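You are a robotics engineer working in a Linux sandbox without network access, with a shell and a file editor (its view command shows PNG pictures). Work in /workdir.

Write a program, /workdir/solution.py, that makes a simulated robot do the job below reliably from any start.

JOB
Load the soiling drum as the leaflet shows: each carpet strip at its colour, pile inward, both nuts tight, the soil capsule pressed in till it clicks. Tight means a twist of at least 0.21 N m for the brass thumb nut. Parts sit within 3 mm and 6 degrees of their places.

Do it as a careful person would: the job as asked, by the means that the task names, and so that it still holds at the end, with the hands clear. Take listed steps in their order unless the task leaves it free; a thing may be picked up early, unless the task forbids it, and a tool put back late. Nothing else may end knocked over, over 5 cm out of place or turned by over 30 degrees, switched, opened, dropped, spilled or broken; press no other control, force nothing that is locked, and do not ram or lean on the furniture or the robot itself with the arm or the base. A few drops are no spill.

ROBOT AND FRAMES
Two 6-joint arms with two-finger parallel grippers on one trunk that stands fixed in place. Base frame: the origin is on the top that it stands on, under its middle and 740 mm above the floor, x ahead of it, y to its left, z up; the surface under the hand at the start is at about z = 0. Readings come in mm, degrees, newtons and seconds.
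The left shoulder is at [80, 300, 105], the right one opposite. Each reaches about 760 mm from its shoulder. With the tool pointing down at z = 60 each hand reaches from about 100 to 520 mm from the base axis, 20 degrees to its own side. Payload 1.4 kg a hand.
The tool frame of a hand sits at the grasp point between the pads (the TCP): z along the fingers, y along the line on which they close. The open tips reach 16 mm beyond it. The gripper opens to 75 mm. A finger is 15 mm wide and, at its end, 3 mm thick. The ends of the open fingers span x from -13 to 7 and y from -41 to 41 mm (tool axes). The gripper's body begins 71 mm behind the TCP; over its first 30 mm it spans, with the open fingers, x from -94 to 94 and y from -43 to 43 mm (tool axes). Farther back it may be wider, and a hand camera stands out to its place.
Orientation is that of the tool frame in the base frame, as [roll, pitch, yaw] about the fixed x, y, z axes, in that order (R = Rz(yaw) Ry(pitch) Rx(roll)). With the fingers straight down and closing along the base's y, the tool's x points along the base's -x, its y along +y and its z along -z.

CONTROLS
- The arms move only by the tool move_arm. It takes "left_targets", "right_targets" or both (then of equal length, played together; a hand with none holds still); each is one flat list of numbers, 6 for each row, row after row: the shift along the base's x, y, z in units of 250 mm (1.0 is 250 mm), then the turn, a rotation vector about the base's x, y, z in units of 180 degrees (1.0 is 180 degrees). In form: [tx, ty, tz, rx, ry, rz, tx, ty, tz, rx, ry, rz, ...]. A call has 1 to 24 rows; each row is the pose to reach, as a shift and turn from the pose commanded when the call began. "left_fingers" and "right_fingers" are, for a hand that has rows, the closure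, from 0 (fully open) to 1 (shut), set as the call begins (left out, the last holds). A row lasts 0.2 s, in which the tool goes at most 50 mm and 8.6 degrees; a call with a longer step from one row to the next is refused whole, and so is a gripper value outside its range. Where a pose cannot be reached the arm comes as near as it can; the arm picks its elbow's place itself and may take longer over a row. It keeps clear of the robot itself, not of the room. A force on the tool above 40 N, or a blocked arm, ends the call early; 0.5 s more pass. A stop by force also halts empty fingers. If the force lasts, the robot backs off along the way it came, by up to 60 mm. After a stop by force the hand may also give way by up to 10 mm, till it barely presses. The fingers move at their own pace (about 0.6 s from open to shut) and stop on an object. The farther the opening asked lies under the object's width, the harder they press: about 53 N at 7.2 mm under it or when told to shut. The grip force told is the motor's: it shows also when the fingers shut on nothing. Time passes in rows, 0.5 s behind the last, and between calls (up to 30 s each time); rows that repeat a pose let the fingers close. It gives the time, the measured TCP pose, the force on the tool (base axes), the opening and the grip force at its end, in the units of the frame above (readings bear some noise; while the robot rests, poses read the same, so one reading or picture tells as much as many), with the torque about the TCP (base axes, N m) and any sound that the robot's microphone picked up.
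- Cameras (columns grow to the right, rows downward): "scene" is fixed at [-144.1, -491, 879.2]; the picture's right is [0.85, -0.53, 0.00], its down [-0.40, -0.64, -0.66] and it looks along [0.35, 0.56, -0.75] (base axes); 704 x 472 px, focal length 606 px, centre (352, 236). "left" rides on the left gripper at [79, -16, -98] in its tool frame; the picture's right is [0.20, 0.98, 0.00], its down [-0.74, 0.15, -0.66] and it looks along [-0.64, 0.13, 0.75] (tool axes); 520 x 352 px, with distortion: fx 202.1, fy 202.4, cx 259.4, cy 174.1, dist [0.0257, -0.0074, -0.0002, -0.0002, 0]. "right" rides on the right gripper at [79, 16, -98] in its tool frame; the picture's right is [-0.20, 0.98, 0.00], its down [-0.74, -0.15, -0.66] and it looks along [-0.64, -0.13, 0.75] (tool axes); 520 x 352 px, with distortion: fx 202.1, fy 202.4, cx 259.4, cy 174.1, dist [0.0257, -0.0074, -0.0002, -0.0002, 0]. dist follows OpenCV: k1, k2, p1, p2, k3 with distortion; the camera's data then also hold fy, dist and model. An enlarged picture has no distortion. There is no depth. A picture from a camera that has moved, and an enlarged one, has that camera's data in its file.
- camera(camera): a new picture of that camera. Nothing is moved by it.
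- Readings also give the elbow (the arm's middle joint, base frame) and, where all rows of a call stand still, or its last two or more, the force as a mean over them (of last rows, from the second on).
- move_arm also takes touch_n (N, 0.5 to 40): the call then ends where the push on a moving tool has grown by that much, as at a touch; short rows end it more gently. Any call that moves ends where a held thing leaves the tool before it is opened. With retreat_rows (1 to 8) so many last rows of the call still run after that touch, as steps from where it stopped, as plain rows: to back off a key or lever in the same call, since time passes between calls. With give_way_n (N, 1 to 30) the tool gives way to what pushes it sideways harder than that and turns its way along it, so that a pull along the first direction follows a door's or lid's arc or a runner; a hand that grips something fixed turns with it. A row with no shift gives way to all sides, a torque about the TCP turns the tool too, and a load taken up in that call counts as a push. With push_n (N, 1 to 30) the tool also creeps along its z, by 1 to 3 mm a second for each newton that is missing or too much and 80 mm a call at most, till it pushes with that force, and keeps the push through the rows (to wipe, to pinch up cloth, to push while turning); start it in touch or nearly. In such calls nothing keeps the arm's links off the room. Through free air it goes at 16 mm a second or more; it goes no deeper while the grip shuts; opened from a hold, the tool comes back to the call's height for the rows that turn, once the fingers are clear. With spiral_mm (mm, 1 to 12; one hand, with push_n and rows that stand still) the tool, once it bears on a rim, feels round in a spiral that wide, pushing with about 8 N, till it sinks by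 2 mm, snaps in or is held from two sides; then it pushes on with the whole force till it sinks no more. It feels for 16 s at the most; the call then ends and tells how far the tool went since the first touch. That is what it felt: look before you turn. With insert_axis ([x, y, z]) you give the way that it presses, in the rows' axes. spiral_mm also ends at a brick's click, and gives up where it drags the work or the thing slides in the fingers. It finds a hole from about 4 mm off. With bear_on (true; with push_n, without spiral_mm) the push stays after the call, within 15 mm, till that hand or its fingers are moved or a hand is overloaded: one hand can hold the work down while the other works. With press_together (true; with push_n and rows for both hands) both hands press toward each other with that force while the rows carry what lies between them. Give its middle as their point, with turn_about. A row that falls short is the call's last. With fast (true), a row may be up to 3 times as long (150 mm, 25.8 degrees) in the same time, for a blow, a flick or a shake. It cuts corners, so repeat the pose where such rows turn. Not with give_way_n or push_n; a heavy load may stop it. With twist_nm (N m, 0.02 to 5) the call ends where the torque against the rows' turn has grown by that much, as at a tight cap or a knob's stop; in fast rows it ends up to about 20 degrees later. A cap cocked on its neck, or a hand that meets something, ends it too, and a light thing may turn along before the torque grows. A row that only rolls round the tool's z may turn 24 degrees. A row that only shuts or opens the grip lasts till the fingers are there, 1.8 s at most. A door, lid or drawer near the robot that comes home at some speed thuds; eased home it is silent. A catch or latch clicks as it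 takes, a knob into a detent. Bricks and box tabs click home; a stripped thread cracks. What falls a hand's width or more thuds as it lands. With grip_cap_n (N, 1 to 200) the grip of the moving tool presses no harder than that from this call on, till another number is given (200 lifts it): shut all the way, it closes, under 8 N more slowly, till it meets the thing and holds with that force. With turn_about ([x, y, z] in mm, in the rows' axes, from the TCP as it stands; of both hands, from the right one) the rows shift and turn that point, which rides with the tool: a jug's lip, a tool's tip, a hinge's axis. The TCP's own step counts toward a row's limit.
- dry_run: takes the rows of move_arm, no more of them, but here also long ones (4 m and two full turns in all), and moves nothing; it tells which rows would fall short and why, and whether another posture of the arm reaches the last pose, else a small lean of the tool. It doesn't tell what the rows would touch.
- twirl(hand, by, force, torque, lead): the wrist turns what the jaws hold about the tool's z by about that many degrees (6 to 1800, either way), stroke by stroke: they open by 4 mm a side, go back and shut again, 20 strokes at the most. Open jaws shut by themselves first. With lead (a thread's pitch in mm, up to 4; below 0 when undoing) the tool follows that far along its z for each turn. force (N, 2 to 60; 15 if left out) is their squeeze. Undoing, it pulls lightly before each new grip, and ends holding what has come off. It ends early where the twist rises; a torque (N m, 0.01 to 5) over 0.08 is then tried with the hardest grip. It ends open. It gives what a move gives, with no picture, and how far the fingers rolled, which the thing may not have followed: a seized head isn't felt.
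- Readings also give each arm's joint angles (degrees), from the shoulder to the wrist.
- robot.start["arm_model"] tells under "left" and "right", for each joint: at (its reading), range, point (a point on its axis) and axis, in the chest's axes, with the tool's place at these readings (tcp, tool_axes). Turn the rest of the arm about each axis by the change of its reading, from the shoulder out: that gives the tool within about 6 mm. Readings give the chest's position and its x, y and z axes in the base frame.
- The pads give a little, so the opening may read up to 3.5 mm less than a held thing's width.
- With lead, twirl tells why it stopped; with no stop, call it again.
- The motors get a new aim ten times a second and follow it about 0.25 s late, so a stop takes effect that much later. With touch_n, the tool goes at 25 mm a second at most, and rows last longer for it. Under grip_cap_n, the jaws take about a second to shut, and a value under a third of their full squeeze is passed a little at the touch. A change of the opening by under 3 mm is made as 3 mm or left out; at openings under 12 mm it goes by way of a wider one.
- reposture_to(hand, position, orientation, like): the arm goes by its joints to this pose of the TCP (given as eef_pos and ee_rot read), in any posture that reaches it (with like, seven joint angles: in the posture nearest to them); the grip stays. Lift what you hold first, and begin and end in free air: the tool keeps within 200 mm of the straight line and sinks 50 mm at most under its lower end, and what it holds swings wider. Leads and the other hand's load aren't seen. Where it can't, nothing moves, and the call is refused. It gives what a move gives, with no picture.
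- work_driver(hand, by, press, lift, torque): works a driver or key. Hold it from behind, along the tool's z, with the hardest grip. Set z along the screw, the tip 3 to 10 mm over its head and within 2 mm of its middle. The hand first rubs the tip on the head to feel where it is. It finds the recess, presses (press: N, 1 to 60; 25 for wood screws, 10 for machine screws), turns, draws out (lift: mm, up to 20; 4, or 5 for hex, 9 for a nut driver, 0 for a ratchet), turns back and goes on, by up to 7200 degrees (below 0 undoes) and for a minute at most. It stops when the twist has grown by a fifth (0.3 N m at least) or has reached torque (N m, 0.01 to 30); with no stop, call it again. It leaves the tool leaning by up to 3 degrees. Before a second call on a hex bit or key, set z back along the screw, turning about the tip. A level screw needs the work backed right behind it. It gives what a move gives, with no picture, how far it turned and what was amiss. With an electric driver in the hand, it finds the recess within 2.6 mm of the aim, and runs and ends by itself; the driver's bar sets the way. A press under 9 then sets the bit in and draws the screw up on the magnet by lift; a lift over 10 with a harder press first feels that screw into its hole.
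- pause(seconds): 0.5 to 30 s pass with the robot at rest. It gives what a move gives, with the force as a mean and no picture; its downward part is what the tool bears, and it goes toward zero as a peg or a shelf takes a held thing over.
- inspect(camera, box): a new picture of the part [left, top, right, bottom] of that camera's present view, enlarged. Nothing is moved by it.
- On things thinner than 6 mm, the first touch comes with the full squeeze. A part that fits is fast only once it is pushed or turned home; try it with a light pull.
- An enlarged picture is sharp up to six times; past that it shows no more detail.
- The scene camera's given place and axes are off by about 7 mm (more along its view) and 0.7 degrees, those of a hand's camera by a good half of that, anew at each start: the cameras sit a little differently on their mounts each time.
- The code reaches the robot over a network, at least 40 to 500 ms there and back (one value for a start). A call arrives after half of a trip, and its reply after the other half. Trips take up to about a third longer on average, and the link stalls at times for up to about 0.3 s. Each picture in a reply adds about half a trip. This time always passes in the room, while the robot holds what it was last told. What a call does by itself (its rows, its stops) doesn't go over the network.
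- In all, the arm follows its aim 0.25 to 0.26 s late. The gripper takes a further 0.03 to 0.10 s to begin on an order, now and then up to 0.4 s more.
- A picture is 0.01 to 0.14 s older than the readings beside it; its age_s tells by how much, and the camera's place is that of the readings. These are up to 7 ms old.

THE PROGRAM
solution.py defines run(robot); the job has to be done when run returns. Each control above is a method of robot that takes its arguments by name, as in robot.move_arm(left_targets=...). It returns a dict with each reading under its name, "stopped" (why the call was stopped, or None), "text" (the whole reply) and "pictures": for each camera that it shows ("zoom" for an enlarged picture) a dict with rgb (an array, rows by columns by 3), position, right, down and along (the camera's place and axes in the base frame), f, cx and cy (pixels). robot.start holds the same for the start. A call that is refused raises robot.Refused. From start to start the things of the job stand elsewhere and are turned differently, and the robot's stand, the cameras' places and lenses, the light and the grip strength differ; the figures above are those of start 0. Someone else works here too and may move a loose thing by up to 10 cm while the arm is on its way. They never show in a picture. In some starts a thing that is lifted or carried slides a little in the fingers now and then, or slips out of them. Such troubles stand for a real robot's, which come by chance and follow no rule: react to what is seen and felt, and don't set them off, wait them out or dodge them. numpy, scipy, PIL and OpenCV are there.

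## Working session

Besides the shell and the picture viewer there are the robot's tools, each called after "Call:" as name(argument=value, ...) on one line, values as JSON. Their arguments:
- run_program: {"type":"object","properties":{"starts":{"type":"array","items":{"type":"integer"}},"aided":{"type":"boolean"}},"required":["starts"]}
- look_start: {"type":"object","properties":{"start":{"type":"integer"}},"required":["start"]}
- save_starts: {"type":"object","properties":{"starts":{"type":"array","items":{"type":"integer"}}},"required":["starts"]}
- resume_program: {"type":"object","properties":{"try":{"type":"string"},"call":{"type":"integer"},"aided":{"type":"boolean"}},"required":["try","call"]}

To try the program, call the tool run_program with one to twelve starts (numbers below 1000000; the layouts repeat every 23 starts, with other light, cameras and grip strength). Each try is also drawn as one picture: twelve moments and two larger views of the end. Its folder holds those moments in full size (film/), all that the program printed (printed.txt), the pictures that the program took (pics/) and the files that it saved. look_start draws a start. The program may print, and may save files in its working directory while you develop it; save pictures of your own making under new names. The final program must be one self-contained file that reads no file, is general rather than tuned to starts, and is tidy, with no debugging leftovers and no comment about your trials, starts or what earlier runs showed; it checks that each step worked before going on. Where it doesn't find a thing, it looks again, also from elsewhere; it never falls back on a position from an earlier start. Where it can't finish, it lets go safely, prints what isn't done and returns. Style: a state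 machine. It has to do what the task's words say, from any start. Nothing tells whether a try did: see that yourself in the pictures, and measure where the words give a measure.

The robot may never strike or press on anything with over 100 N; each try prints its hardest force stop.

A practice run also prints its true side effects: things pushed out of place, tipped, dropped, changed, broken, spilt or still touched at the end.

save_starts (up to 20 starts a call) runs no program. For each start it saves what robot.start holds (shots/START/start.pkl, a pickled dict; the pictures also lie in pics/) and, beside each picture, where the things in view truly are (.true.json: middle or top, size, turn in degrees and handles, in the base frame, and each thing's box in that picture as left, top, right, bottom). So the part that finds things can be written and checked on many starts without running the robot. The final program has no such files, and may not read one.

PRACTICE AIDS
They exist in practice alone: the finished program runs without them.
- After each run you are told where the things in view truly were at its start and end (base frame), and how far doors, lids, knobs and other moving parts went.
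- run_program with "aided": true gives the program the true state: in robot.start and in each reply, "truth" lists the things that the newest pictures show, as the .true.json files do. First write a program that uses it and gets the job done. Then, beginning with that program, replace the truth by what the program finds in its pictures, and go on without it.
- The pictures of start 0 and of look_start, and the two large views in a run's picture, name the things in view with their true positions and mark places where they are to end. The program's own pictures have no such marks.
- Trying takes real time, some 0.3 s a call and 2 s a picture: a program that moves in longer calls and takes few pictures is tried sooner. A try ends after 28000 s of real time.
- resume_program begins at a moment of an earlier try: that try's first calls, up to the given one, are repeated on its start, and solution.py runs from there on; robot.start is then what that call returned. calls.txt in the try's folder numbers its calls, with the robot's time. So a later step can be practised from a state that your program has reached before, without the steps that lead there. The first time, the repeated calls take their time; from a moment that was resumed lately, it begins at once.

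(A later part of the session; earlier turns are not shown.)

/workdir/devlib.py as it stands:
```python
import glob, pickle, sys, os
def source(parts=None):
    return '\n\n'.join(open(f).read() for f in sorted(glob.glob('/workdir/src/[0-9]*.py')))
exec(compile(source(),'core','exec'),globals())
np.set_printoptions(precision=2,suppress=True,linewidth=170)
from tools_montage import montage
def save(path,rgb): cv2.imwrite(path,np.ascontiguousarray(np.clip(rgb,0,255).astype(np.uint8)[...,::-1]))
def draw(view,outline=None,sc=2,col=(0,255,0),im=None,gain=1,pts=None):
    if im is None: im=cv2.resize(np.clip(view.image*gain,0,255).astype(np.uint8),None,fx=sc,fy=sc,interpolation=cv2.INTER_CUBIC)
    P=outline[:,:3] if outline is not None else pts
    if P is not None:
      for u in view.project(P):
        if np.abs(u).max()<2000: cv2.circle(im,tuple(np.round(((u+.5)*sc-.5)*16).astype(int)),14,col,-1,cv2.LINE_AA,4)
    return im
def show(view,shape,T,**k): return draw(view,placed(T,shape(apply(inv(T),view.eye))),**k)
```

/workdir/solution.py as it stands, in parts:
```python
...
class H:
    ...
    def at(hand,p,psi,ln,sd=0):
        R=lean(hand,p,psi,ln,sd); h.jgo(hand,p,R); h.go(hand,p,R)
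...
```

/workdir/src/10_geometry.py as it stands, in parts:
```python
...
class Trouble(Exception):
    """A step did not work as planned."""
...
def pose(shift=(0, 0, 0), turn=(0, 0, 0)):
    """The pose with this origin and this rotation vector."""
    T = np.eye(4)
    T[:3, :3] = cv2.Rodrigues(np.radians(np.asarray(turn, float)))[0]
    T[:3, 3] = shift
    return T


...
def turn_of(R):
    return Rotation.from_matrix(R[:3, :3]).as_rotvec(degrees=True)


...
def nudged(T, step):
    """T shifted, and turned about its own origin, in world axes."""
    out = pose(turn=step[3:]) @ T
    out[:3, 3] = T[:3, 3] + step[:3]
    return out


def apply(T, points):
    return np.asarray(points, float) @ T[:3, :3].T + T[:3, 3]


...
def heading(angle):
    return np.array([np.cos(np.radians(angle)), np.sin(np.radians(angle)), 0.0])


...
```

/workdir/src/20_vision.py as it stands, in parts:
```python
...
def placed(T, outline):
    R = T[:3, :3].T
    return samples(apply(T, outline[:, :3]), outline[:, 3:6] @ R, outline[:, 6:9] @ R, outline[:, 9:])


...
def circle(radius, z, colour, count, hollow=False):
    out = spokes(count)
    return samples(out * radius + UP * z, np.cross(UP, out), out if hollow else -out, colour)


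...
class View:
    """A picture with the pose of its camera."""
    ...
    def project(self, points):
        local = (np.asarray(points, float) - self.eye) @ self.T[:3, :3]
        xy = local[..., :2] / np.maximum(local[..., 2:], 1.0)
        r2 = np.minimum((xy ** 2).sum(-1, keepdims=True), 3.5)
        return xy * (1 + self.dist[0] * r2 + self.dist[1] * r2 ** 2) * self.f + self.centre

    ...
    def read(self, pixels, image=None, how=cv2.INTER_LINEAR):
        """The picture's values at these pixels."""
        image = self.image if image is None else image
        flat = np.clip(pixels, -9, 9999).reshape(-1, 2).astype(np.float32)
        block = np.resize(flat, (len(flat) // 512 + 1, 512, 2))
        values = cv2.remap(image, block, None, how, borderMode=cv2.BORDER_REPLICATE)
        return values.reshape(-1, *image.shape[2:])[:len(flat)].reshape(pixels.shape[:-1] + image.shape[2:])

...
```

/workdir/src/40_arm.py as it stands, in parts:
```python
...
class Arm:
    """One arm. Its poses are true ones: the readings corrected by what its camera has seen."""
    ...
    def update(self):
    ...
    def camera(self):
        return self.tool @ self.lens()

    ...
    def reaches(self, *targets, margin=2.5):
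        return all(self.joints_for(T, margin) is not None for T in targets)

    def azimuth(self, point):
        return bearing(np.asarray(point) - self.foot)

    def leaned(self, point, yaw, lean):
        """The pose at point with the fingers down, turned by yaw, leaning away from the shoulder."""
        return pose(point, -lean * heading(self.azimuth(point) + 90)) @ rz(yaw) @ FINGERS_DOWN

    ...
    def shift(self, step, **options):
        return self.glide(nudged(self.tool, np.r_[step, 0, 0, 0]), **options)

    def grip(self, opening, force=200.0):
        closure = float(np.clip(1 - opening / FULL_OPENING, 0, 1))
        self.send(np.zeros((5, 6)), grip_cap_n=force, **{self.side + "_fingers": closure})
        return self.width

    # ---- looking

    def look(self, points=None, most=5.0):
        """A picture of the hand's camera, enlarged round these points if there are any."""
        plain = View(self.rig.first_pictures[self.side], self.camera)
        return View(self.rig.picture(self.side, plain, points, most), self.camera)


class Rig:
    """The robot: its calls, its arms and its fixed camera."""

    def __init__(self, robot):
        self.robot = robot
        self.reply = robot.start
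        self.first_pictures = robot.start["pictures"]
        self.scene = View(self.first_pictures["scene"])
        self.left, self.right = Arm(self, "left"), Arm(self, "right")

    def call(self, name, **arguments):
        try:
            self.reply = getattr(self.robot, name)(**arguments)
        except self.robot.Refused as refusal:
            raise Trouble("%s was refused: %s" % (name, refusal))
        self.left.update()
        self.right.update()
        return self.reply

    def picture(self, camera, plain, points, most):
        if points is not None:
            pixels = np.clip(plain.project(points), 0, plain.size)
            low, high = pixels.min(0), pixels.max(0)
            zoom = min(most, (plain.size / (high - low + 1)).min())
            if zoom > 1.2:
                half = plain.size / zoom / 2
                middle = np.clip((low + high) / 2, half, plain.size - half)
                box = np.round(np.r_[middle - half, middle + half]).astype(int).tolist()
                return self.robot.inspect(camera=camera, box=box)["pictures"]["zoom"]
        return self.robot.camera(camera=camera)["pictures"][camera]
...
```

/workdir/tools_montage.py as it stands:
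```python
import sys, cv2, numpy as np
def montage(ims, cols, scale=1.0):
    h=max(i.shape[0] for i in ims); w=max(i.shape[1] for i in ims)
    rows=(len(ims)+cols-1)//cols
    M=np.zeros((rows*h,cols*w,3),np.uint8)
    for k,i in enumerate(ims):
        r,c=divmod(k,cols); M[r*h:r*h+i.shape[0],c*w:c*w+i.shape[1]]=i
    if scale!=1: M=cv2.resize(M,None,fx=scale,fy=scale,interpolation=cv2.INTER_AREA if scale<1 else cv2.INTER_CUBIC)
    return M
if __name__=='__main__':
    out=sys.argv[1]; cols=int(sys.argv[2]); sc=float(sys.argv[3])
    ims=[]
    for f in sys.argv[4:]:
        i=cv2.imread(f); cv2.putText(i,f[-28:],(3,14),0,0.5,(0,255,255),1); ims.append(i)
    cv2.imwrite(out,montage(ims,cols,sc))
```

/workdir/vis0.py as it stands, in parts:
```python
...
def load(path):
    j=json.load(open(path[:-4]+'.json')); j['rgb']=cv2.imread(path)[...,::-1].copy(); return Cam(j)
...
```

```bash
cd /workdir && python3 -c "
import pickle
L=pickle.load(open('runs/006_start1/log.pkl','rb'))
for i,e in enumerate(L):
    if e[0]=='pic': print(i,e[1],e[2],e[3],e[4]['rgb'].shape, e[5][e[1]+'_eef_pos'] if e[1]!='scene' else '', e[5][e[1]+'_ee_rot'] if e[1]!='scene' else '')
"; cat shots/0/pics/*scene.true.json | head -80
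```

```text
5 right [173.33333333333331, 116.33333333333334, 346.6666666666667, 233.66666666666666] fing (353, 520, 3) [200.8, -199.7, 120.9] [179.5, 5.0, -150.2]
7 right [173.33333333333331, 116.33333333333334, 346.6666666666667, 233.66666666666666] fing (353, 520, 3) [200.0, -200.4, 120.0] [179.5, 4.9, -149.9]
9 right [173.33333333333331, 116.33333333333334, 346.6666666666667, 233.66666666666666] fing (353, 520, 3) [200.0, -200.4, 120.1] [179.8, 5.0, -149.9]
11 right [173.33333333333331, 116.33333333333334, 346.6666666666667, 233.66666666666666] fing (353, 520, 3) [200.7, -199.8, 120.1] [179.7, 5.3, -150.0]
15 right None  (352, 520, 3) [135.0, -110.3, 89.6] [179.8, 0.1, -120.2]
16 right [np.float64(181.7121813388174), np.float64(52.802839368556754), np.float64(355.0455146721508), np.float64(170.13617270189008)] tumb (353, 520, 3) [135.0, -110.3, 89.6] [179.8, 0.1, -120.2]
19 right None  (352, 520, 3) [240.0, -124.2, 70.8] [179.9, 0.2, -140.0]
20 right [np.float64(189.50814397790361), np.float64(75.19745855501326), np.float64(319.5081439779036), np.float64(163.19745855501327)] nut (353, 520, 3) [240.0, -124.2, 70.8] [179.9, 0.2, -140.0]
23 right None  (352, 520, 3) [391.2, -123.9, 110.3] [-171.8, 12.8, -119.1]
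24 right [np.float64(207.73884444957258), np.float64(15.029714377576695), np.float64(337.7388444495726), np.float64(103.0297143775767)] knob (353, 520, 3) [391.2, -123.9, 110.3] [-171.8, 12.8, -119.1]
25 right [np.float64(259.21508394062926), np.float64(70.74021860014463), np.float64(389.21508394062926), np.float64(158.74021860014463)] hole (353, 520, 3) [391.2, -123.9, 110.3] [-171.8, 12.8, -119.1]
30 left None  (352, 520, 3) [240.4, 440.4, 129.7] [179.8, -0.1, -150.0]
31 left [np.float64(172.57352371810026), np.float64(49.67805821825376), np.float64(345.90685705143363), np.float64(167.01139155158708)] caps (353, 520, 3) [240.4, 440.4, 129.7] [179.8, -0.1, -150.0]
33 left None  (352, 520, 3) [387.9, 539.3, 103.3] [-180.0, 0.7, -150.0]
34 left [np.float64(113.29493392683351), np.float64(0.0), np.float64(286.62826726016687), np.float64(117.33333333333333)] ring (353, 520, 3) [387.9, 539.3, 103.3] [-180.0, 0.7, -150.0]
37 left None  (352, 520, 3) [329.4, 330.3, 149.5] [-179.8, 0.0, 180.0]
38 left [np.float64(126.74026174786393), np.float64(21.308430388653456), np.float64(300.07359508119725), np.float64(138.6417637219868)] strip (353, 520, 3) [329.4, 330.3, 149.5] [-179.8, 0.0, 180.0]
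39 left [np.float64(223.9344952861103), np.float64(42.15946615875125), np.float64(397.26782861944366), np.float64(159.49279949208457)] strip (353, 520, 3) [329.4, 330.3, 149.5] [-179.8, 0.0, 180.0]
42 left None  (352, 520, 3) [311.7, 284.2, 130.0] [175.1, 0.1, 90.0]
43 left [np.float64(167.60765262161397), np.float64(62.68327802771153), np.float64(340.94098595494734), np.float64(180.01661136104485)] strip (353, 520, 3) [311.7, 284.2, 130.0] [175.1, 0.1, 90.0]
47 left None  (352, 520, 3) [312.8, 284.5, 130.0] [-175.2, -0.3, -90.2]
48 left [np.float64(179.45196568534823), np.float64(66.8838639701982), np.float64(352.7852990186816), np.float64(184.21719730353152)] strip (353, 520, 3) [312.8, 284.5, 130.0] [-175.2, -0.3, -90.2]
54 left [173.33333333333331, 116.33333333333334, 346.6666666666667, 233.66666666666666] fing (353, 520, 3) [179.9, 120.4, 110.1] [-180.0, 0.1, 129.8]
56 left [173.33333333333331, 116.33333333333334, 346.6666666666667, 233.66666666666666] fing (353, 520, 3) [180.1, 120.5, 110.1] [180.0, 0.1, 129.9]
58 left [173.33333333333331, 116.33333333333334, 346.6666666666667, 233.66666666666666] fing (353, 520, 3) [180.1, 120.6, 110.0] [180.0, 0.1, 129.9]
60 left [173.33333333333331, 116.33333333333334, 346.6666666666667, 233.66666666666666] fing (353, 520, 3) [179.9, 120.5, 110.0] [180.0, 0.1, 129.9]
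66 left None  (352, 520, 3) [294.6, 109.5, 164.5] [-178.8, 7.6, 149.9]
69 right None  (352, 520, 3) [289.5, -109.6, 189.1] [-153.4, 24.0, -89.1]
70 right [np.float64(201.51343618355656), np.float64(158.33687044479254), np.float64(409.51343618355656), np.float64(299.1368704447925)] lfing (353, 520, 3) [289.5, -109.6, 189.1] [-153.4, 24.0, -89.1]
71 scene [330, 100, 470, 260]  (472, 704, 3)  
74 left None  (352, 520, 3) [294.6, 109.8, 164.8] [173.7, 5.2, 89.8]
75 right [np.float64(201.45026362585315), np.float64(158.31860013948057), np.float64(409.45026362585315), np.float64(299.1186001394806)] lfing (353, 520, 3) [289.4, -109.6, 189.1] [-153.4, 24.0, -89.1]
76 scene [330, 100, 470, 260]  (472, 704, 3)  
79 left None  (352, 520, 3) [295.3, 109.4, 165.2] [-175.0, 6.4, -179.6]
80 right [np.float64(201.1281248285133), np.float64(158.2922232691129), np.float64(409.1281248285133), np.float64(299.0922232691129)] lfing (353, 520, 3) [289.3, -109.6, 189.0] [-153.4, 24.0, -89.0]
81 scene [330, 100, 470, 260]  (472, 704, 3)  
{"time_s": 0.0, "things": [{"name": "cream carpet strip", "centre": [312.0, 285.0, 48.0], "size": [50.0, 11.0, 86.0], "yaw": -90.0, "tilt": 3, "foot_top_z": [5.0, 91.0], "box": [330, 143, 347, 185]}, {"name": "red carpet strip", "centre": [312.0, 375.0, 48.0], "size": [50.0, 11.0, 86.0], "yaw": -90.0, "tilt": 3, "foot_top_z": [5.0, 91.0], "box": [308, 119, 325, 163]}, {"name": "cream carpet strip", "centre": [358.0, 285.0, 48.0], "size": [50.0, 11.0, 86.0], "yaw": -90.0, "tilt": 3, "foot_top_z": [5.0, 91.0], "box": [350, 135, 366, 178]}, {"name": "red carpet strip", "centre": [358.0, 375.0, 48.0], "size": [50.0, 11.0, 86.0], "yaw": -90.0, "tilt": 3, "foot_top_z": [5.0, 91.0], "box": [327, 112, 343, 154]}, {"name": "cream carpet strip", "centre": [404.0, 285.0,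 48.0], "size": [50.0, 11.0, 86.0], "yaw": -90.0, "tilt": 3, "foot_top_z": [5.0, 91.0], "box": [369, 127, 385, 172]}, {"name": "red carpet strip", "centre": [404.0, 375.0, 48.0], "size": [50.0, 11.0, 86.0], "yaw": -90.0, "tilt": 3, "foot_top_z": [5.0, 91.0], "box": [345, 104, 361, 144]}, {"name": "studded tumbler", "centre": [182.0, -219.0, 19.0], "size": [57.0, 57.0, 52.0], "yaw": -75.0, "tilt": 0, "foot_top_z": [-7.0, 45.0], "box": [424, 386, 449, 414]}, {"name": "orange seal ring", "centre": [385.0, 550.0, 8.0], "size": [158.0, 156.0, 16.0], "yaw": -78.0, "tilt": 0, "foot_top_z": [0.0, 16.0], "box": [272, 80, 339, 127]}, {"name": "clear drum lid", "centre": [365.0, -140.0, 17.0], "size": [195.0, 196.0, 34.0], "yaw": -90.0, "tilt": 0, "foot_top_z": [0.0, 34.0], "box": [436, 271, 510, 362]}, {"name": "brass thumb nut", "centre": [187.0, -66.0, 10.0], "size": [28.0, 28.0, 20.0], "yaw": -84.0, "tilt": 0, "foot_top_z": [0.0, 20.0], "box": [376, 322, 393, 340]}, {"name": "brass thumb nut", "centre": [127.0, -92.0, 10.0], "size": [28.0, 28.0, 20.0], "yaw": -62.0, "tilt": 0, "foot_top_z": [0.0, 20.0], "box": [354, 350, 371, 369]}, {"name": "soil capsule", "centre": [240.0, 440.0, 34.0], "size": [27.0, 27.0, 60.0], "yaw": -90.0, "tilt": 0, "foot_top_z": [4.0, 64.0], "box": [263, 127, 277, 142]}, {"name": "leaflet", "centre": [557.0, 214.0, 133.0], "size": [420.0, 193.0, 265.0], "yaw": -91.0, "tilt": 0, "foot_top_z": [0.0, 265.0], "box": [364, 0, 577, 242]}, {"name": "notebook", "centre": [575.0, -370.0, 7.0], "size": [155.0, 210.0, 13.0], "yaw": -86.0, "tilt": 0, "foot_top_z": [0.0, 13.0], "box": [610, 298, 704, 434]}, {"name": "soiling drum", "centre": [295.0, 110.0, 61.0], "size": [196.0, 196.0, 122.0], "yaw": -90.0, "tilt": 0, "foot_top_z": [0.0, 122.0], "box": [326, 167, 434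, 283]}]}
```

```bash
cd /workdir/runs/006_start1/pics && python3 ../../../tools_montage.py ../../../v/a.png 3 1 019_right.png 020_zoom.png 025_zoom.png 028_right.png 029_zoom.png 030_zoom.png 036_left.png 037_zoom.png 041_zoom.png && python3 ../../../tools_montage.py ../../../v/b.png 3 1 044_left.png 045_zoom.png 046_zoom.png 050_left.png 051_zoom.png 056_left.png 057_zoom.png 079_left.png 088_left.png
```

```text
(no output)
```

View /workdir/v/a.png

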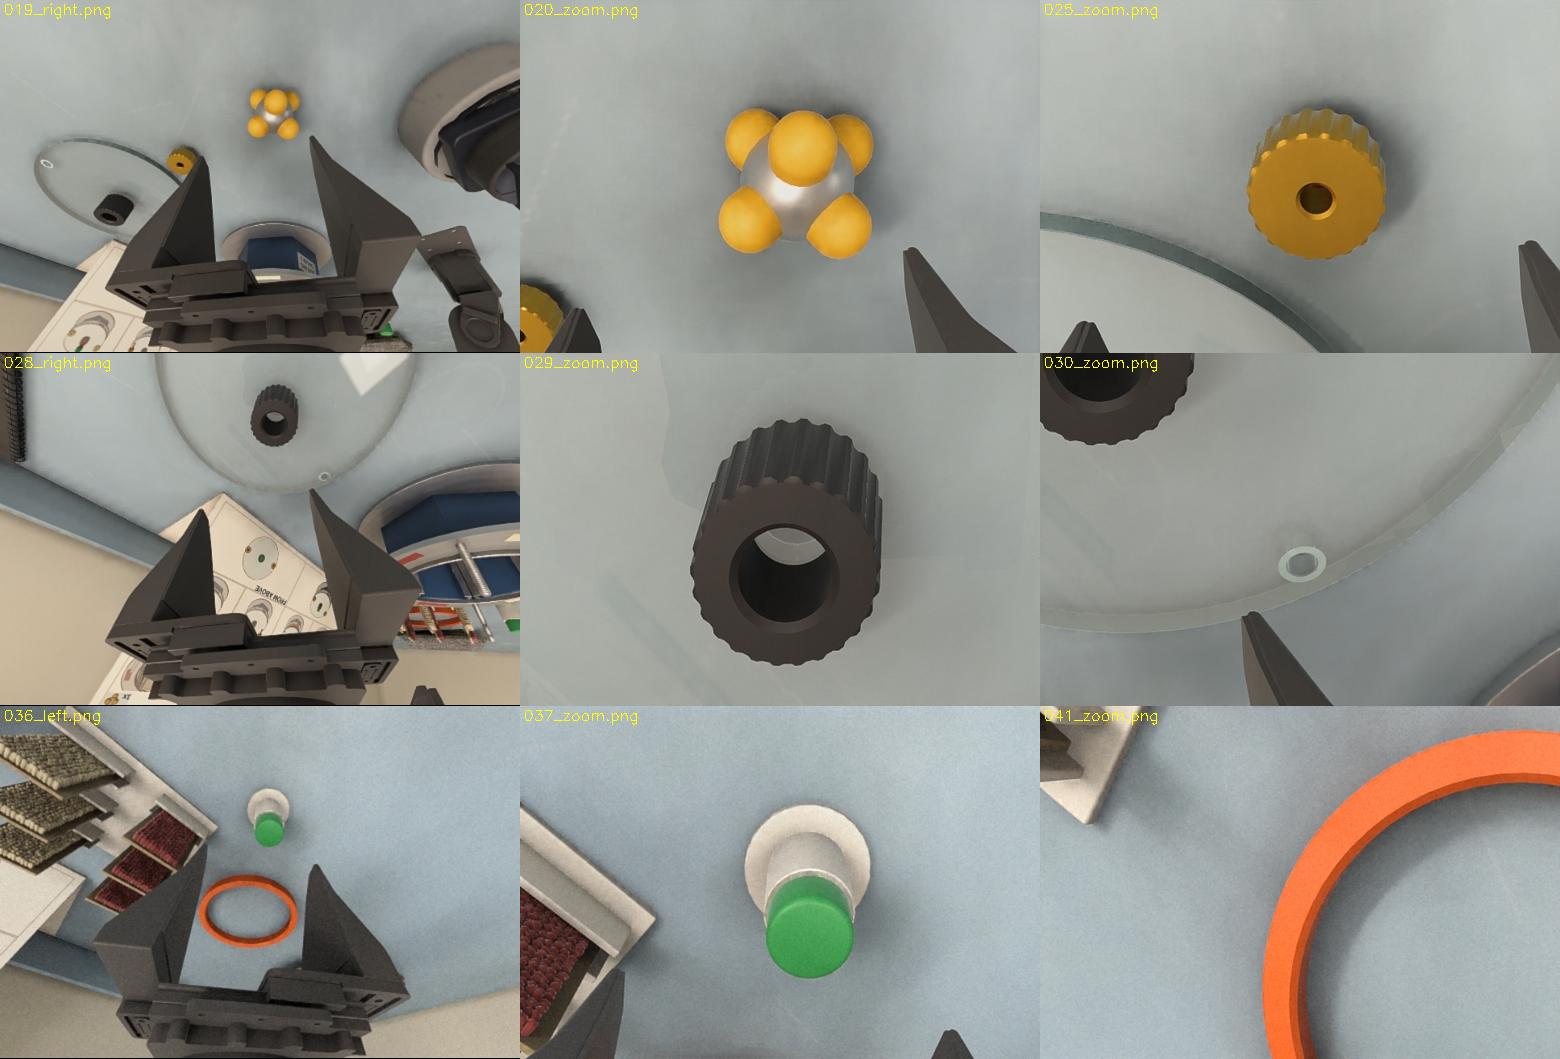

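View /workdir/v/b.png

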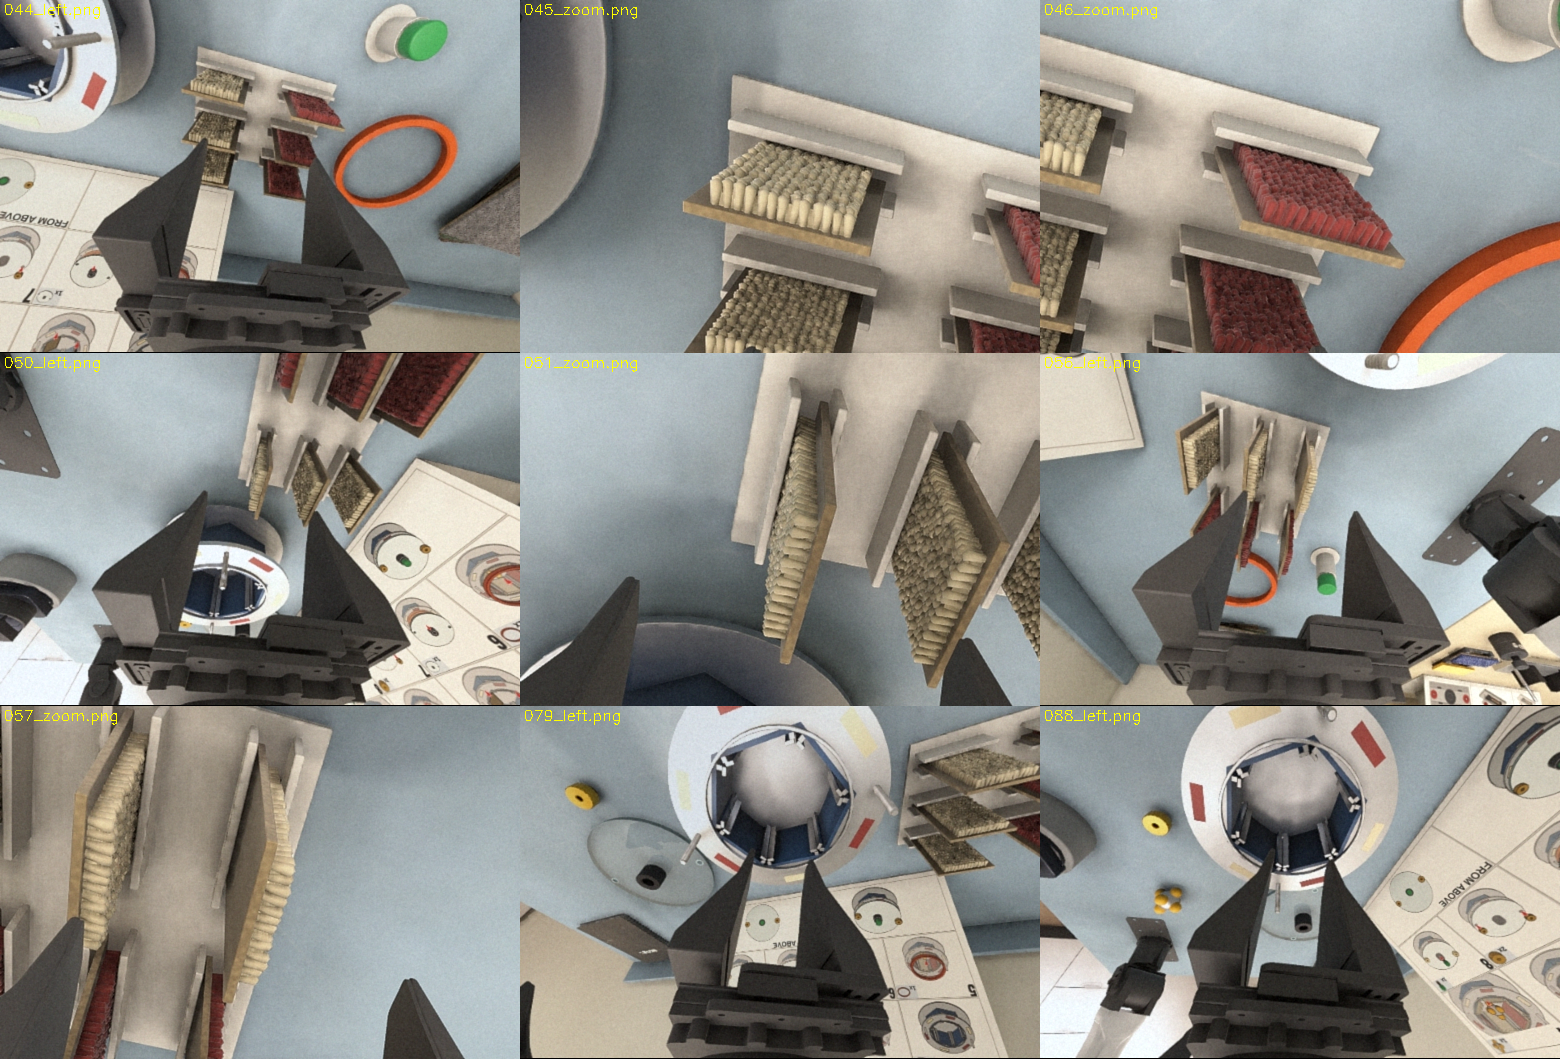

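```bash
cd /workdir && cat > t2.py <<'E'
from devlib import *
class R: pass
r=R(); r.start=pickle.load(open('shots/0/start.pkl','rb'))
rig=Rig(r); L=rig.left; Rr=rig.right
print(L.chain.limits, L.chain.points, L.chain.axes, L.chain.tool)
def need(arm,T):
    for lean in np.arange(-20,61,1):
        h=nudged(T,np.r_[0,0,0,-lean*heading(arm.azimuth(T[:3,3])+90)])
        if arm.reaches(h,margin=1.5): return lean
for lam in (0,10,20,25):
  out=[]
  for k,yaw in ((0,-90),(60,-30),(120,30),(180,-90),(240,-30),(300,30),(300,-150)):
    p=np.r_[295,110,0]+52*heading(k)
    row=[]
    for zb in (80,60):
        tip=pose(p+UP*(zb+86-12))@rz(yaw)@ry(-lam)@FINGERS_DOWN
        T=tip@at(z=-16)
        row.append(need(L,T))
    out.append((k,row))
  print(lam,out)
for lam in (0,10,20):
  out=[]
  for p in ((312,285),(404,285),(312,375),(404,375)):
    for yaw in (-90,90):
        T=pose(np.r_[p,79+40])@rz(yaw)@ry(-lam)@FINGERS_DOWN@at(z=-16)
        out.append((p,yaw,need(L,T)))
  print(lam,out)
for p in ((365,-132),(376,-165),(376,-230),(239,-174),(100,-174),(150,-250)):
    print(p,[need(L,L.leaned(np.r_[p,z],L.azimuth(np.r_[p,0]),0)) for z in (20,30,80,150)])
for p in ((295,110),(295,196.5),(295,23.5)):
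  for roll in (-100,-60,0,60,100):
    print(p,roll,[need(L,L.leaned(np.r_[p,z],L.azimuth(np.r_[p,0])+roll,0)) for z in (115,140,160,190)],[need(Rr,Rr.leaned(np.r_[p,z],Rr.azimuth(np.r_[p,0])+roll,0)) for z in (45,115,140,160)])
E
python3 t2.py; cd runs/006_start1/pics; python3 ../../../tools_montage.py ../../../v/a.png 3 0.8 084_zoom.png 090_zoom.png 095_zoom.png 085_zoom.png 091_zoom.png 096_zoom.png
```

```text
[[-148.  173.]
 [ -88.  118.]
 [   2.  175.]
 [ -88.   88.]
 [   2.  178.]
 [-118.  118.]] [[ 60.  300.   64. ]
 [ 80.  299.8 104.9]
 [194.1 299.1 343. ]
 [446.3 297.5 343.6]
 [484.  297.3 268.7]
 [443.7 297.5 234.4]] [[ 0.    0.   -1.  ]
 [ 0.01  1.    0.  ]
 [ 0.01  1.    0.  ]
 [ 0.01  1.    0.  ]
 [ 1.   -0.01 -0.02]
 [ 0.02  0.    1.  ]] [[ -1.    -0.    -0.02 396.6 ]
 [ -0.     1.    -0.   297.  ]
 [  0.02  -0.    -1.   104.4 ]
 [  0.     0.     0.     1.  ]]
0 [(0, [np.int64(4), np.int64(0)]), (60, [np.int64(2), np.int64(-2)]), (120, [np.int64(0), np.int64(-5)]), (180, [np.int64(0), np.int64(-5)]), (240, [np.int64(3), np.int64(-1)]), (300, [np.int64(3), np.int64(0)]), (300, [np.int64(2), np.int64(-2)])]
10 [(0, [np.int64(-2), np.int64(-5)]), (60, [np.int64(-8), np.int64(-13)]), (120, [np.int64(-4), np.int64(-9)]), (180, [np.int64(-7), np.int64(-12)]), (240, [np.int64(-7), np.int64(-11)]), (300, [np.int64(1), np.int64(-3)]), (300, [np.int64(5), np.int64(2)])]
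20 [(0, [np.int64(-7), np.int64(-11)]), (60, [np.int64(-18), np.int64(-20)]), (120, [np.int64(-7), np.int64(-12)]), (180, [np.int64(-14), np.int64(-19)]), (240, [np.int64(-16), np.int64(-20)]), (300, [np.int64(-2), np.int64(-5)]), (300, [np.int64(10), np.int64(6)])]
25 [(0, [np.int64(-9), np.int64(-13)]), (60, [np.int64(-20), np.int64(-20)]), (120, [np.int64(-8), np.int64(-13)]), (180, [np.int64(-17), np.int64(-20)]), (240, [np.int64(-20), np.int64(-20)]), (300, [np.int64(-3), np.int64(-6)]), (300, [np.int64(12), np.int64(9)])]
0 [((312, 285), -90, np.int64(-9)), ((312, 285), 90, np.int64(-9)), ((404, 285), -90, np.int64(-4)), ((404, 285), 90, np.int64(-5)), ((312, 375), -90, np.int64(-8)), ((312, 375), 90, np.int64(-9)), ((404, 375), -90, np.int64(-4)), ((404, 375), 90, np.int64(-3))]
10 [((312, 285), -90, np.int64(-9)), ((312, 285), 90, np.int64(-7)), ((404, 285), -90, np.int64(-4)), ((404, 285), 90, np.int64(-4)), ((312, 375), -90, np.int64(-5)), ((312, 375), 90, np.int64(-11)), ((404, 375), -90, np.int64(-2)), ((404, 375), 90, np.int64(-5))]
20 [((312, 285), -90, np.int64(-7)), ((312, 285), 90, np.int64(-5)), ((404, 285), -90, np.int64(-4)), ((404, 285), 90, np.int64(-2)), ((312, 375), -90, np.int64(0)), ((312, 375), 90, np.int64(-12)), ((404, 375), -90, np.int64(2)), ((404, 375), 90, np.int64(-6))]
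(365, -132) [np.int64(15), np.int64(16), np.int64(20), np.int64(28)]
(376, -165) [np.int64(23), np.int64(23), np.int64(28), np.int64(35)]
(376, -230) [np.int64(35), np.int64(36), np.int64(39), np.int64(46)]
(239, -174) [np.int64(10), np.int64(11), np.int64(15), np.int64(24)]
(100, -174) [np.int64(3), np.int64(4), np.int64(9), np.int64(18)]
(150, -250) [np.int64(21), np.int64(22), np.int64(27), np.int64(34)]
(295, 110) -100 [np.int64(-11), np.int64(-6), np.int64(-2), np.int64(4)] [np.int64(-4), np.int64(4), np.int64(8), np.int64(11)]
(295, 110) -60 [np.int64(-10), np.int64(-5), np.int64(-1), np.int64(5)] [np.int64(1), np.int64(9), np.int64(12), np.int64(15)]
(295, 110) 0 [np.int64(-9), np.int64(-4), np.int64(0), np.int64(7)] [np.int64(5), np.int64(13), np.int64(16), np.int64(19)]
(295, 110) 60 [np.int64(-10), np.int64(-5), np.int64(-1), np.int64(5)] [np.int64(1), np.int64(9), np.int64(12), np.int64(15)]
(295, 110) 100 [np.int64(-11), np.int64(-6), np.int64(-2), np.int64(4)] [np.int64(-4), np.int64(4), np.int64(8), np.int64(11)]
(295, 196.5) -100 [np.int64(-14), np.int64(-7), np.int64(-3), np.int64(4)] [np.int64(10), np.int64(17), np.int64(19), np.int64(22)]
(295, 196.5) -60 [np.int64(-14), np.int64(-8), np.int64(-3), np.int64(5)] [np.int64(17), np.int64(24), np.int64(26), np.int64(29)]
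(295, 196.5) 0 [np.int64(-14), np.int64(-7), np.int64(-2), np.int64(5)] [np.int64(22), np.int64(28), np.int64(31), np.int64(34)]
(295, 196.5) 60 [np.int64(-14), np.int64(-8), np.int64(-3), np.int64(5)] [np.int64(17), np.int64(23), np.int64(26), np.int64(29)]
(295, 196.5) 100 [np.int64(-14), np.int64(-7), np.int64(-3), np.int64(4)] [np.int64(10), np.int64(17), np.int64(19), np.int64(22)]
(295, 23.5) -100 [np.int64(-7), np.int64(-3), np.int64(1), np.int64(6)] [np.int64(-14), np.int64(-4), np.int64(0), np.int64(3)]
(295, 23.5) -60 [np.int64(-5), np.int64(0), np.int64(3), np.int64(9)] [np.int64(-11), np.int64(-1), np.int64(3), np.int64(6)]
(295, 23.5) 0 [np.int64(-3), np.int64(2), np.int64(5), np.int64(11)] [np.int64(-8), np.int64(2), np.int64(6), np.int64(9)]
(295, 23.5) 60 [np.int64(-5), np.int64(0), np.int64(3), np.int64(9)] [np.int64(-11), np.int64(-1), np.int64(3), np.int64(6)]
(295, 23.5) 100 [np.int64(-7), np.int64(-3), np.int64(1), np.int64(6)] [np.int64(-14), np.int64(-4), np.int64(0), np.int64(3)]
```

View /workdir/v/a.png

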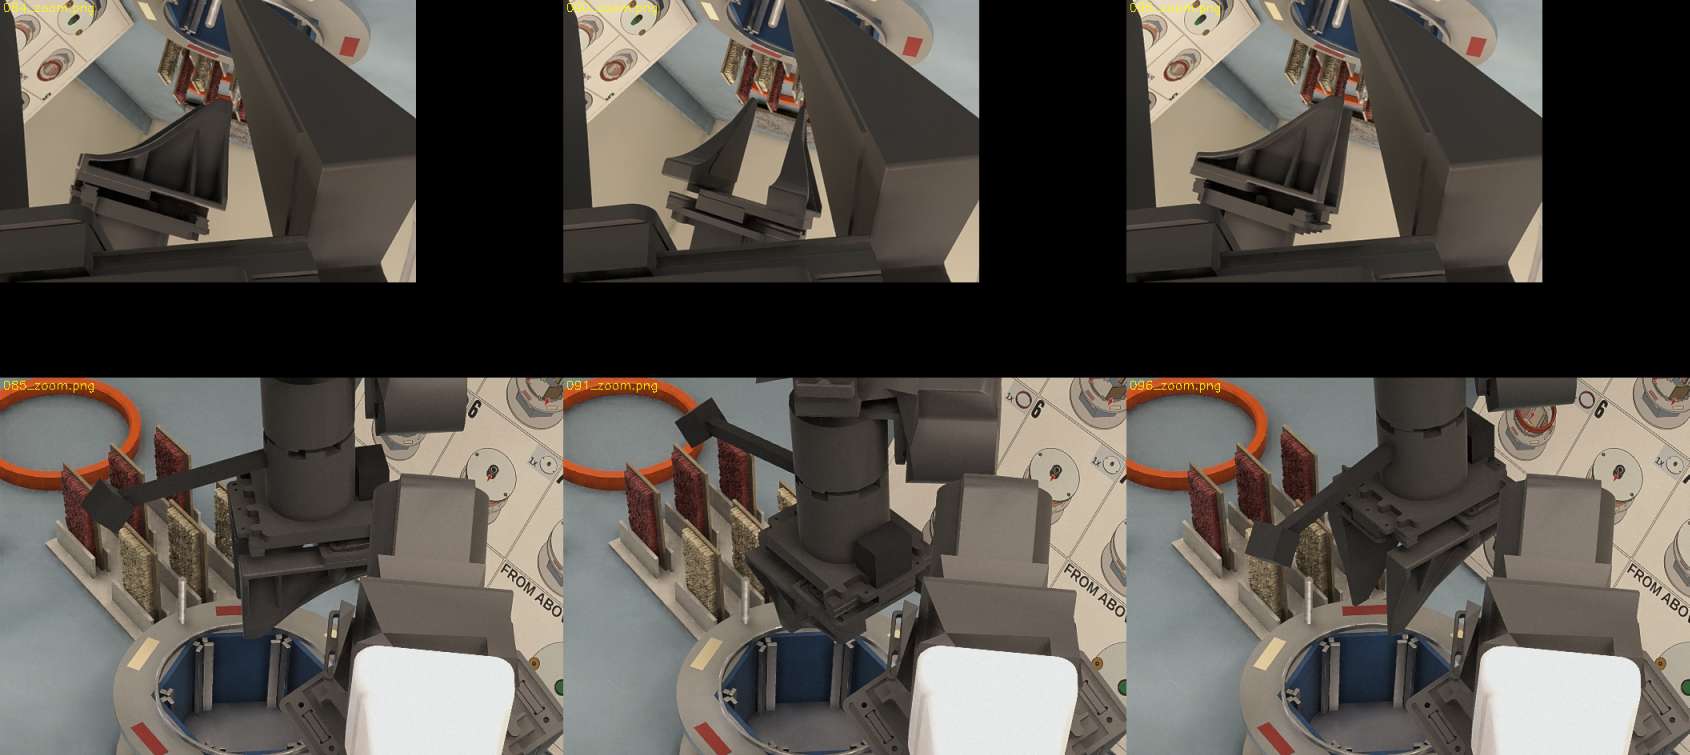

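```bash
cd /workdir && cat > t3.py <<'E'
from devlib import *
import json
class R: pass
r=R(); r.start=pickle.load(open('shots/0/start.pkl','rb'))
rig=Rig(r); L=rig.left; Rr=rig.right
def need(arm,p,roll=0):
    T=arm.leaned(p,arm.azimuth(p)+roll,0)
    ok=[int(lean) for lean in np.arange(-40,61,2) if arm.reaches(nudged(T,np.r_[0,0,0,-lean*heading(arm.azimuth(T[:3,3])+90)]),margin=1.5)]
    return (ok[0],ok[-1]) if ok else None
for s in range(23):
    th={}
    for f in glob.glob(f'shots/{s}/pics/*.true.json'):
        for t in json.load(open(f))['things']: th[(t['name'],tuple(t['centre']))]=t
    out=[]
    for (n,c),t in sorted(th.items()):
        if 'tumb' in n: out.append(('T',c[:2],int(norm(np.array(c[:2])-(60,-300))),need(Rr,np.r_[c[:2],40])))
        if 'nut' in n: out.append(('N',c[:2],need(L,np.r_[c[:2],22]),))
    st=pickle.load(open(f'shots/{s}/start.pkl','rb'))
    print(s,out,st['chest position'])
for r_ in (60,80,100,130,160,200,250):
    print(r_,[need(Rr,np.r_[60+r_*.7,-300+r_*.7,z]) for z in (30,100,150,180,220,260)])
E
python3 t3.py
```

```text
0 [('N', (127.0, -92.0), (-10, 60)), ('N', (187.0, -66.0), (-12, 60)), ('T', (182.0, -219.0), 146, (-40, 50))] [0.0, 0.0, 104.9]
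1 [('N', (138.0, 39.0), (-30, 60)), ('N', (239.0, -129.0), (2, 60)), ('T', (125.0, -109.0), 201, (-40, 60))] [0.0, -0.0, 104.9]
2 [('N', (157.0, 48.0), (-32, 60)), ('N', (207.0, -136.0), (0, 60)), ('T', (121.0, -130.0), 180, (-40, 58))] [-0.0, 0.1, 105.0]
3 [('N', (117.0, -29.0), (-22, 60)), ('N', (168.0, -89.0), (-10, 60)), ('T', (190.0, -215.0), 155, (-40, 52))] [0.1, -0.0, 104.9]
4 [('N', (204.0, -114.0), (-4, 60)), ('N', (209.0, -22.0), (-18, 60)), ('T', (141.0, -91.0), 224, (-36, 60))] [0.0, -0.0, 105.0]
5 [('N', (94.0, 19.0), (-30, 60)), ('N', (234.0, -78.0), (-8, 60)), ('T', (167.0, -215.0), 136, (-40, 48))] [0.2, 0.1, 105.0]
6 [('N', (104.0, 48.0), (-34, 58)), ('N', (230.0, -39.0), (-14, 60)), ('T', (136.0, -100.0), 213, (-38, 60))] [-0.0, -0.2, 104.9]
7 [('N', (114.0, -83.0), (-12, 60)), ('N', (156.0, -22.0), (-20, 60)), ('T', (208.0, -232.0), 162, (-40, 54))] [-0.0, -0.1, 105.0]
8 [('N', (114.0, -51.0), (-18, 60)), ('N', (203.0, -82.0), (-8, 60)), ('T', (129.0, -173.0), 144, (-40, 50))] [0.0, 0.0, 105.0]
9 [('N', (121.0, -41.0), (-20, 60)), ('N', (140.0, 25.0), (-28, 60)), ('T', (84.0, -112.0), 189, (-40, 60))] [0.2, -0.0, 105.2]
10 [('N', (192.0, -60.0), (-14, 60)), ('N', (206.0, -115.0), (-4, 60)), ('T', (115.0, -108.0), 199, (-40, 60))] [-0.1, 0.0, 104.8]
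11 [('N', (109.0, -127.0), (-6, 60)), ('N', (168.0, -65.0), (-14, 60)), ('T', (213.0, -250.0), 160, (-40, 54))] [-0.1, 0.2, 104.9]
12 [('N', (87.0, -115.0), (-8, 60)), ('N', (179.0, -65.0), (-12, 60)), ('T', (185.0, -249.0), 135, (-40, 48))] [-0.0, -0.2, 105.1]
13 [('N', (146.0, 29.0), (-28, 60)), ('N', (208.0, -58.0), (-12, 60)), ('T', (128.0, -149.0), 165, (-40, 54))] [0.1, 0.0, 105.0]
14 [('N', (89.0, 2.0), (-26, 60)), ('N', (228.0, -72.0), (-8, 60)), ('T', (163.0, -220.0), 130, (-40, 46))] [0.1, 0.0, 105.0]
15 [('N', (129.0, -18.0), (-22, 60)), ('N', (232.0, -174.0), (10, 60)), ('T', (138.0, -210.0), 119, (-40, 44))] [-0.0, 0.0, 104.9]
16 [('N', (213.0, -24.0), (-18, 60)), ('N', (224.0, -130.0), (0, 60)), ('T', (126.0, -91.0), 219, (-36, 60))] [-0.1, 0.1, 105.1]
17 [('N', (87.0, -45.0), (-20, 60)), ('N', (185.0, -68.0), (-12, 60)), ('T', (186.0, -214.0), 152, (-40, 52))] [-0.1, -0.0, 105.0]
18 [('N', (93.0, 34.0), (-32, 60)), ('N', (203.0, -28.0), (-18, 60)), ('T', (112.0, -163.0), 146, (-40, 50))] [-0.1, 0.0, 105.0]
19 [('N', (183.0, -34.0), (-18, 60)), ('N', (226.0, -93.0), (-6, 60)), ('T', (149.0, -141.0), 182, (-40, 58))] [-0.1, 0.1, 104.9]
20 [('N', (147.0, -90.0), (-10, 60)), ('N', (200.0, -58.0), (-12, 60)), ('T', (125.0, -185.0), 132, (-40, 48))] [0.2, -0.1, 104.8]
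21 [('N', (108.0, -109.0), (-8, 60)), ('N', (156.0, -25.0), (-20, 60)), ('T', (137.0, -224.0), 108, (-40, 42))] [0.0, -0.0, 105.0]
22 [('N', (126.0, 26.0), (-30, 60)), ('N', (139.0, -116.0), (-6, 60)), ('T', (208.0, -227.0), 165, (-40, 54))] [-0.0, 0.1, 104.9]
60 [(-40, 32), (-20, 42), (28, 52), (38, 58), (48, 60), (54, 60)]
80 [(-40, 36), (-26, 46), (14, 54), (28, 60), (40, 60), (48, 60)]
100 [(-40, 40), (-28, 48), (6, 58), (20, 60), (32, 60), (42, 60)]
130 [(-40, 46), (-26, 54), (-2, 60), (12, 60), (24, 60), (36, 60)]
160 [(-40, 52), (-26, 60), (-4, 60), (6, 60), (20, 60), (30, 60)]
200 [(-40, 56), (-22, 60), (-6, 60), (4, 60), (14, 60), (26, 60)]
250 [(-34, 60), (-18, 60), (-4, 60), (2, 60), (14, 60), (22, 60)]
```

```bash
cd /workdir && mkdir -p dev && cat > dev/harness.py <<'E'
# ---- dev harness
import pickle as _pk, io as _io, os as _os, time as _tm, types as _ty, traceback as _tb
np.set_printoptions(precision=2, suppress=True, linewidth=200)
_D = dict(n=0, log=[], ov=0, overlays=True)
class _Proxy:
    def __init__(s, r): s._r = r; s.start = r.start; s.Refused = r.Refused
    def __getattr__(s, name):
        f = getattr(s._r, name)
        def g(**kw):
            try:
                out = f(**kw)
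            except s.Refused as e:
                print('   [%d] REFUSED' % _D['n'], name, e); raise
            _D['n'] += 1
            if 't' in out: _D['t'] = out['t']
            if 'truth' in out: _D['truth'] = out['truth']
            _D['log'].append(('call', _D['n'], name, kw, {k: v for k, v in out.items() if k != 'pictures'}))
            for p in out.get('pictures', {}).values(): p['n'] = _D['n']
            if out.get('stopped'): print('   [%d] stopped:' % _D['n'], out['stopped'])
            if name in ('twirl',): print('   [%d]' % _D['n'], {k: v for k, v in out.items() if k not in _D['keys']})
            else:
                for k in out:
                    if k not in _D['keys'] and name not in ('camera', 'inspect'): print('   [%d] %s: %s' % (_D['n'], k, out[k]))
            return out
        return g
def dbg(*a): print('  [%d %.0fs]' % (_D['n'], _D.get('t', 0)), *a)
def P6(T): return np.r_[T[:3, 3], turn_of(T)]
_vi = View.__init__
def _vinit(s, picture, T=None):
    _vi(s, picture, T); s.n = picture.get('n', 0)
    if s.n: _D['log'].append(('view', s.n, s.T.copy(), {k: v for k, v in picture.items() if k != 'rgb'}))
View.__init__ = _vinit
_fi = Fit.__init__
def _finit(s, sights, guess, *a, **k):
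    _fi(s, sights, guess, *a, **k)
    _D['log'].append(('fit', _D['n'], [v.n for v, _ in sights], guess, s.T, s.hits, s.share))
    if _D['overlays']:
        v, shape = sights[-1]
        im = np.clip(v.image, 0, 255).astype(np.uint8)[..., ::-1].copy()
        for T, col in ((guess, (255, 0, 255)), (s.T, (0, 255, 0))):
            for u in v.project(placed(T, shape(apply(inv(T), v.eye)))[:, :3]):
                if np.abs(u).max() < 2000: cv2.circle(im, tuple(int(x) for x in np.round(u * 16)), 12, col, -1, cv2.LINE_AA, 4)
        cv2.putText(im, '%d %.2f' % (s.hits, s.share), (3, 345), 0, 0.5, (0, 255, 255), 1)
        _D['ov'] += 1
        cv2.imwrite('ov_%04d_%04d.jpg' % (v.n, _D['ov']), im, [1, 88])
Fit.__init__ = _finit
class _PK(_pk.Pickler):
    def persistent_id(s, o):
        if isinstance(o, _Proxy): return 'robot'
        if isinstance(o, (type, _ty.FunctionType)) and globals().get(o.__name__) is o: return 'g:' + o.__name__
class _UP(_pk.Unpickler):
    def persistent_load(s, i): return _D['robot'] if i == 'robot' else globals()[i[2:]]
def snap(job, tag=''):
    with open('state_%04d_%s.pkl' % (_D['n'], tag), 'wb') as f: _PK(f).dump((job, _D['n'], _D['keys']))
_run = run
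def run(robot):
    r = _D['robot'] = _Proxy(robot); _D['keys'] = set(robot.start) | {'stopped', 'text', 'pictures', 'truth'}
    if 'truth' in robot.start: _D['truth'] = robot.start['truth']
    t0 = _tm.time()
    try:
        if RESUME:
            job, _D['n'], _D['keys'] = _UP(open(RESUME, 'rb')).load()
        else:
            job = Job(r)
        main(job)
    except Exception:
        print(_tb.format_exc())
    finally:
        _pk.dump(_D['log'], open('log.pkl', 'wb'))
        print('real %.0f s cpu %.0f s calls %d robot %.0f s' % (_tm.time() - t0, _tm.process_time(), _D['n'], _D.get('t', 0)))
E
cat > build.py <<'E'
"""build.py [main file] [resume state]  -> solution.py (dev);  build.py final -> clean file"""
import sys,glob,re
src='\n\n'.join(open(f).read() for f in sorted(glob.glob('/workdir/src/[0-9]*.py')))
if sys.argv[1]=='final':
    src=''.join(l for l in src.splitlines(True) if not re.match(r'\s*(dbg|snap)\(',l))
    open(sys.argv[2] if len(sys.argv)>2 else '/workdir/solution.py','w').write(src)
else:
    res=None
    if len(sys.argv)>2:
        res=glob.glob('/workdir/'+sys.argv[2]); assert len(res)==1,res; res=res[0]; print(res)
    open('/workdir/solution.py','w').write(src+'\n\nRESUME=%r\n'%res+open('/workdir/dev/harness.py').read()+'\n'+open('/workdir/dev/'+sys.argv[1]+'.py').read())
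compile(open('/workdir/solution.py').read(),'s','exec')
E
python3 - <<'E'
import re
s=open('/workdir/src/40_arm.py').read()
s=s[:s.index("    # ---- looking")]+'''    # ---- looking

    def look(self, points=None, most=4.0):
        """A picture of the hand's camera, enlarged round these points if there are any."""
        robot, plain = self.rig.robot, View(self.optics, self.camera)
        if points is not None:
            pixels = np.clip(plain.project(points), 0, plain.size)
            low, high = pixels.min(0), pixels.max(0)
            zoom = min(most, (plain.size / (high - low + 1)).min())
            if zoom > 1.2:
                half = plain.size / zoom / 2
                middle = np.clip((low + high) / 2, half, plain.size - half)
                box = np.round(np.r_[middle - half, middle + half]).astype(int).tolist()
                return self.view_of(robot.inspect(camera=self.side, box=box)["pictures"]["zoom"])
        return self.view_of(robot.camera(camera=self.side)["pictures"][self.side])

    def view_of(self, picture):
        return View(picture, self.camera @ inv(View(self.optics).T) @ self.optics_at @ inv(self.reading) @ View(picture).T)


class Rig:
    """The robot: its calls and its arms."""

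    def __init__(self, robot):
        self.robot = robot
        self.reply = robot.start
        self.left, self.right = Arm(self, "left"), Arm(self, "right")

    def call(self, name, **arguments):
        try:
            self.reply = getattr(self.robot, name)(**arguments)
        except self.robot.Refused as refusal:
            raise Trouble("%s was refused: %s" % (name, refusal))
        self.left.update()
        self.right.update()
        return self.reply
'''
open('/tmp/x.py','w').write(s)
E
python3 -c "
import pickle,numpy as np
L=pickle.load(open('/workdir/runs/006_start1/log.pkl','rb'))
for i in (15,16,23,24,25):
    print({k:v for k,v in L[i][4].items() if k!='rgb'})
"; head -20 runs/006_start1/calls.txt; tail -5 runs/006_start1/printed.txt
```

```text
{'position': array([  81.1, -169.8,  187.4]), 'right': array([-0.7447,  0.6674,  0.003 ]), 'down': array([0.5043, 0.5597, 0.6576]), 'along': array([ 0.4372,  0.4912, -0.7534]), 'f': 202.1, 'cx': 259.4, 'cy': 174.1, 'fy': 202.4, 'dist': array([ 0.0257, -0.0074, -0.0002, -0.0002,  0.    ]), 'model': 'radial', 'age_s': 0.035}
{'position': array([  81.1, -169.8,  187.4]), 'right': array([-0.7447,  0.6674,  0.0031]), 'down': array([0.5043, 0.5597, 0.6576]), 'along': array([ 0.4372,  0.4912, -0.7534]), 'f': 609.1, 'cx': 233.3, 'cy': 363.4, 'age_s': 0.029}
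{'position': array([ 317. , -194.2,  185.4]), 'right': array([-0.7369,  0.6697, -0.0923]), 'down': array([0.3268, 0.4725, 0.8185]), 'along': array([ 0.5917,  0.573 , -0.567 ]), 'f': 202.1, 'cx': 259.4, 'cy': 174.1, 'fy': 202.4, 'dist': array([ 0.0257, -0.0074, -0.0002, -0.0002,  0.    ]), 'model': 'radial', 'age_s': 0.024}
{'position': array([ 317. , -194.2,  185.4]), 'right': array([-0.7369,  0.6697, -0.0924]), 'down': array([0.3268, 0.4725, 0.8184]), 'along': array([ 0.5918,  0.5729, -0.5671]), 'f': 812.8, 'cx': 206.9, 'cy': 633.5, 'age_s': 0.052}
{'position': array([ 317. , -194.2,  185.4]), 'right': array([-0.7369,  0.6697, -0.0924]), 'down': array([0.3269, 0.4725, 0.8184]), 'along': array([ 0.5918,  0.5729, -0.5671]), 'f': 815.9, 'cx': 0.5, 'cy': 414.2, 'age_s': 0.046}
1 1.4 s move_arm
2 2.8 s move_arm
3 5.2 s move_arm
4 6.3 s move_arm
5 8.1 s move_arm
6 8.4 s inspect
7 10.5 s move_arm
8 10.6 s inspect
9 12.7 s move_arm
10 12.8 s inspect
11 14.8 s move_arm
12 14.9 s inspect
13 17.2 s move_arm
14 19.0 s move_arm
15 20.0 s move_arm
16 20.3 s camera
17 20.5 s inspect
18 22.2 s move_arm
19 23.2 s move_arm
20 23.3 s camera
left err [-0.3  0.2  1. ] [-0.1 -0.3  0.1] F [0.3, -0.2, 0.4]
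left err [-0.3 -0.3 -0.6] [ 0.3  0.3 -0.2] F [-2.5, 1.9, -1.0]
right err [-0.5  0.4 -0.9] [ 0.3 -0.1  0.2] F [0.5, 0.2, 0.0]
left err [-0.4 -0.2 -0.2] [-0.2 -0.1  0.1] F [0.3, -0.4, 0.5]
left err [ 0.3 -0.6  0.2] [ 0.1 -0.2  0.1] F [0.4, -0.8, 0.9]
```

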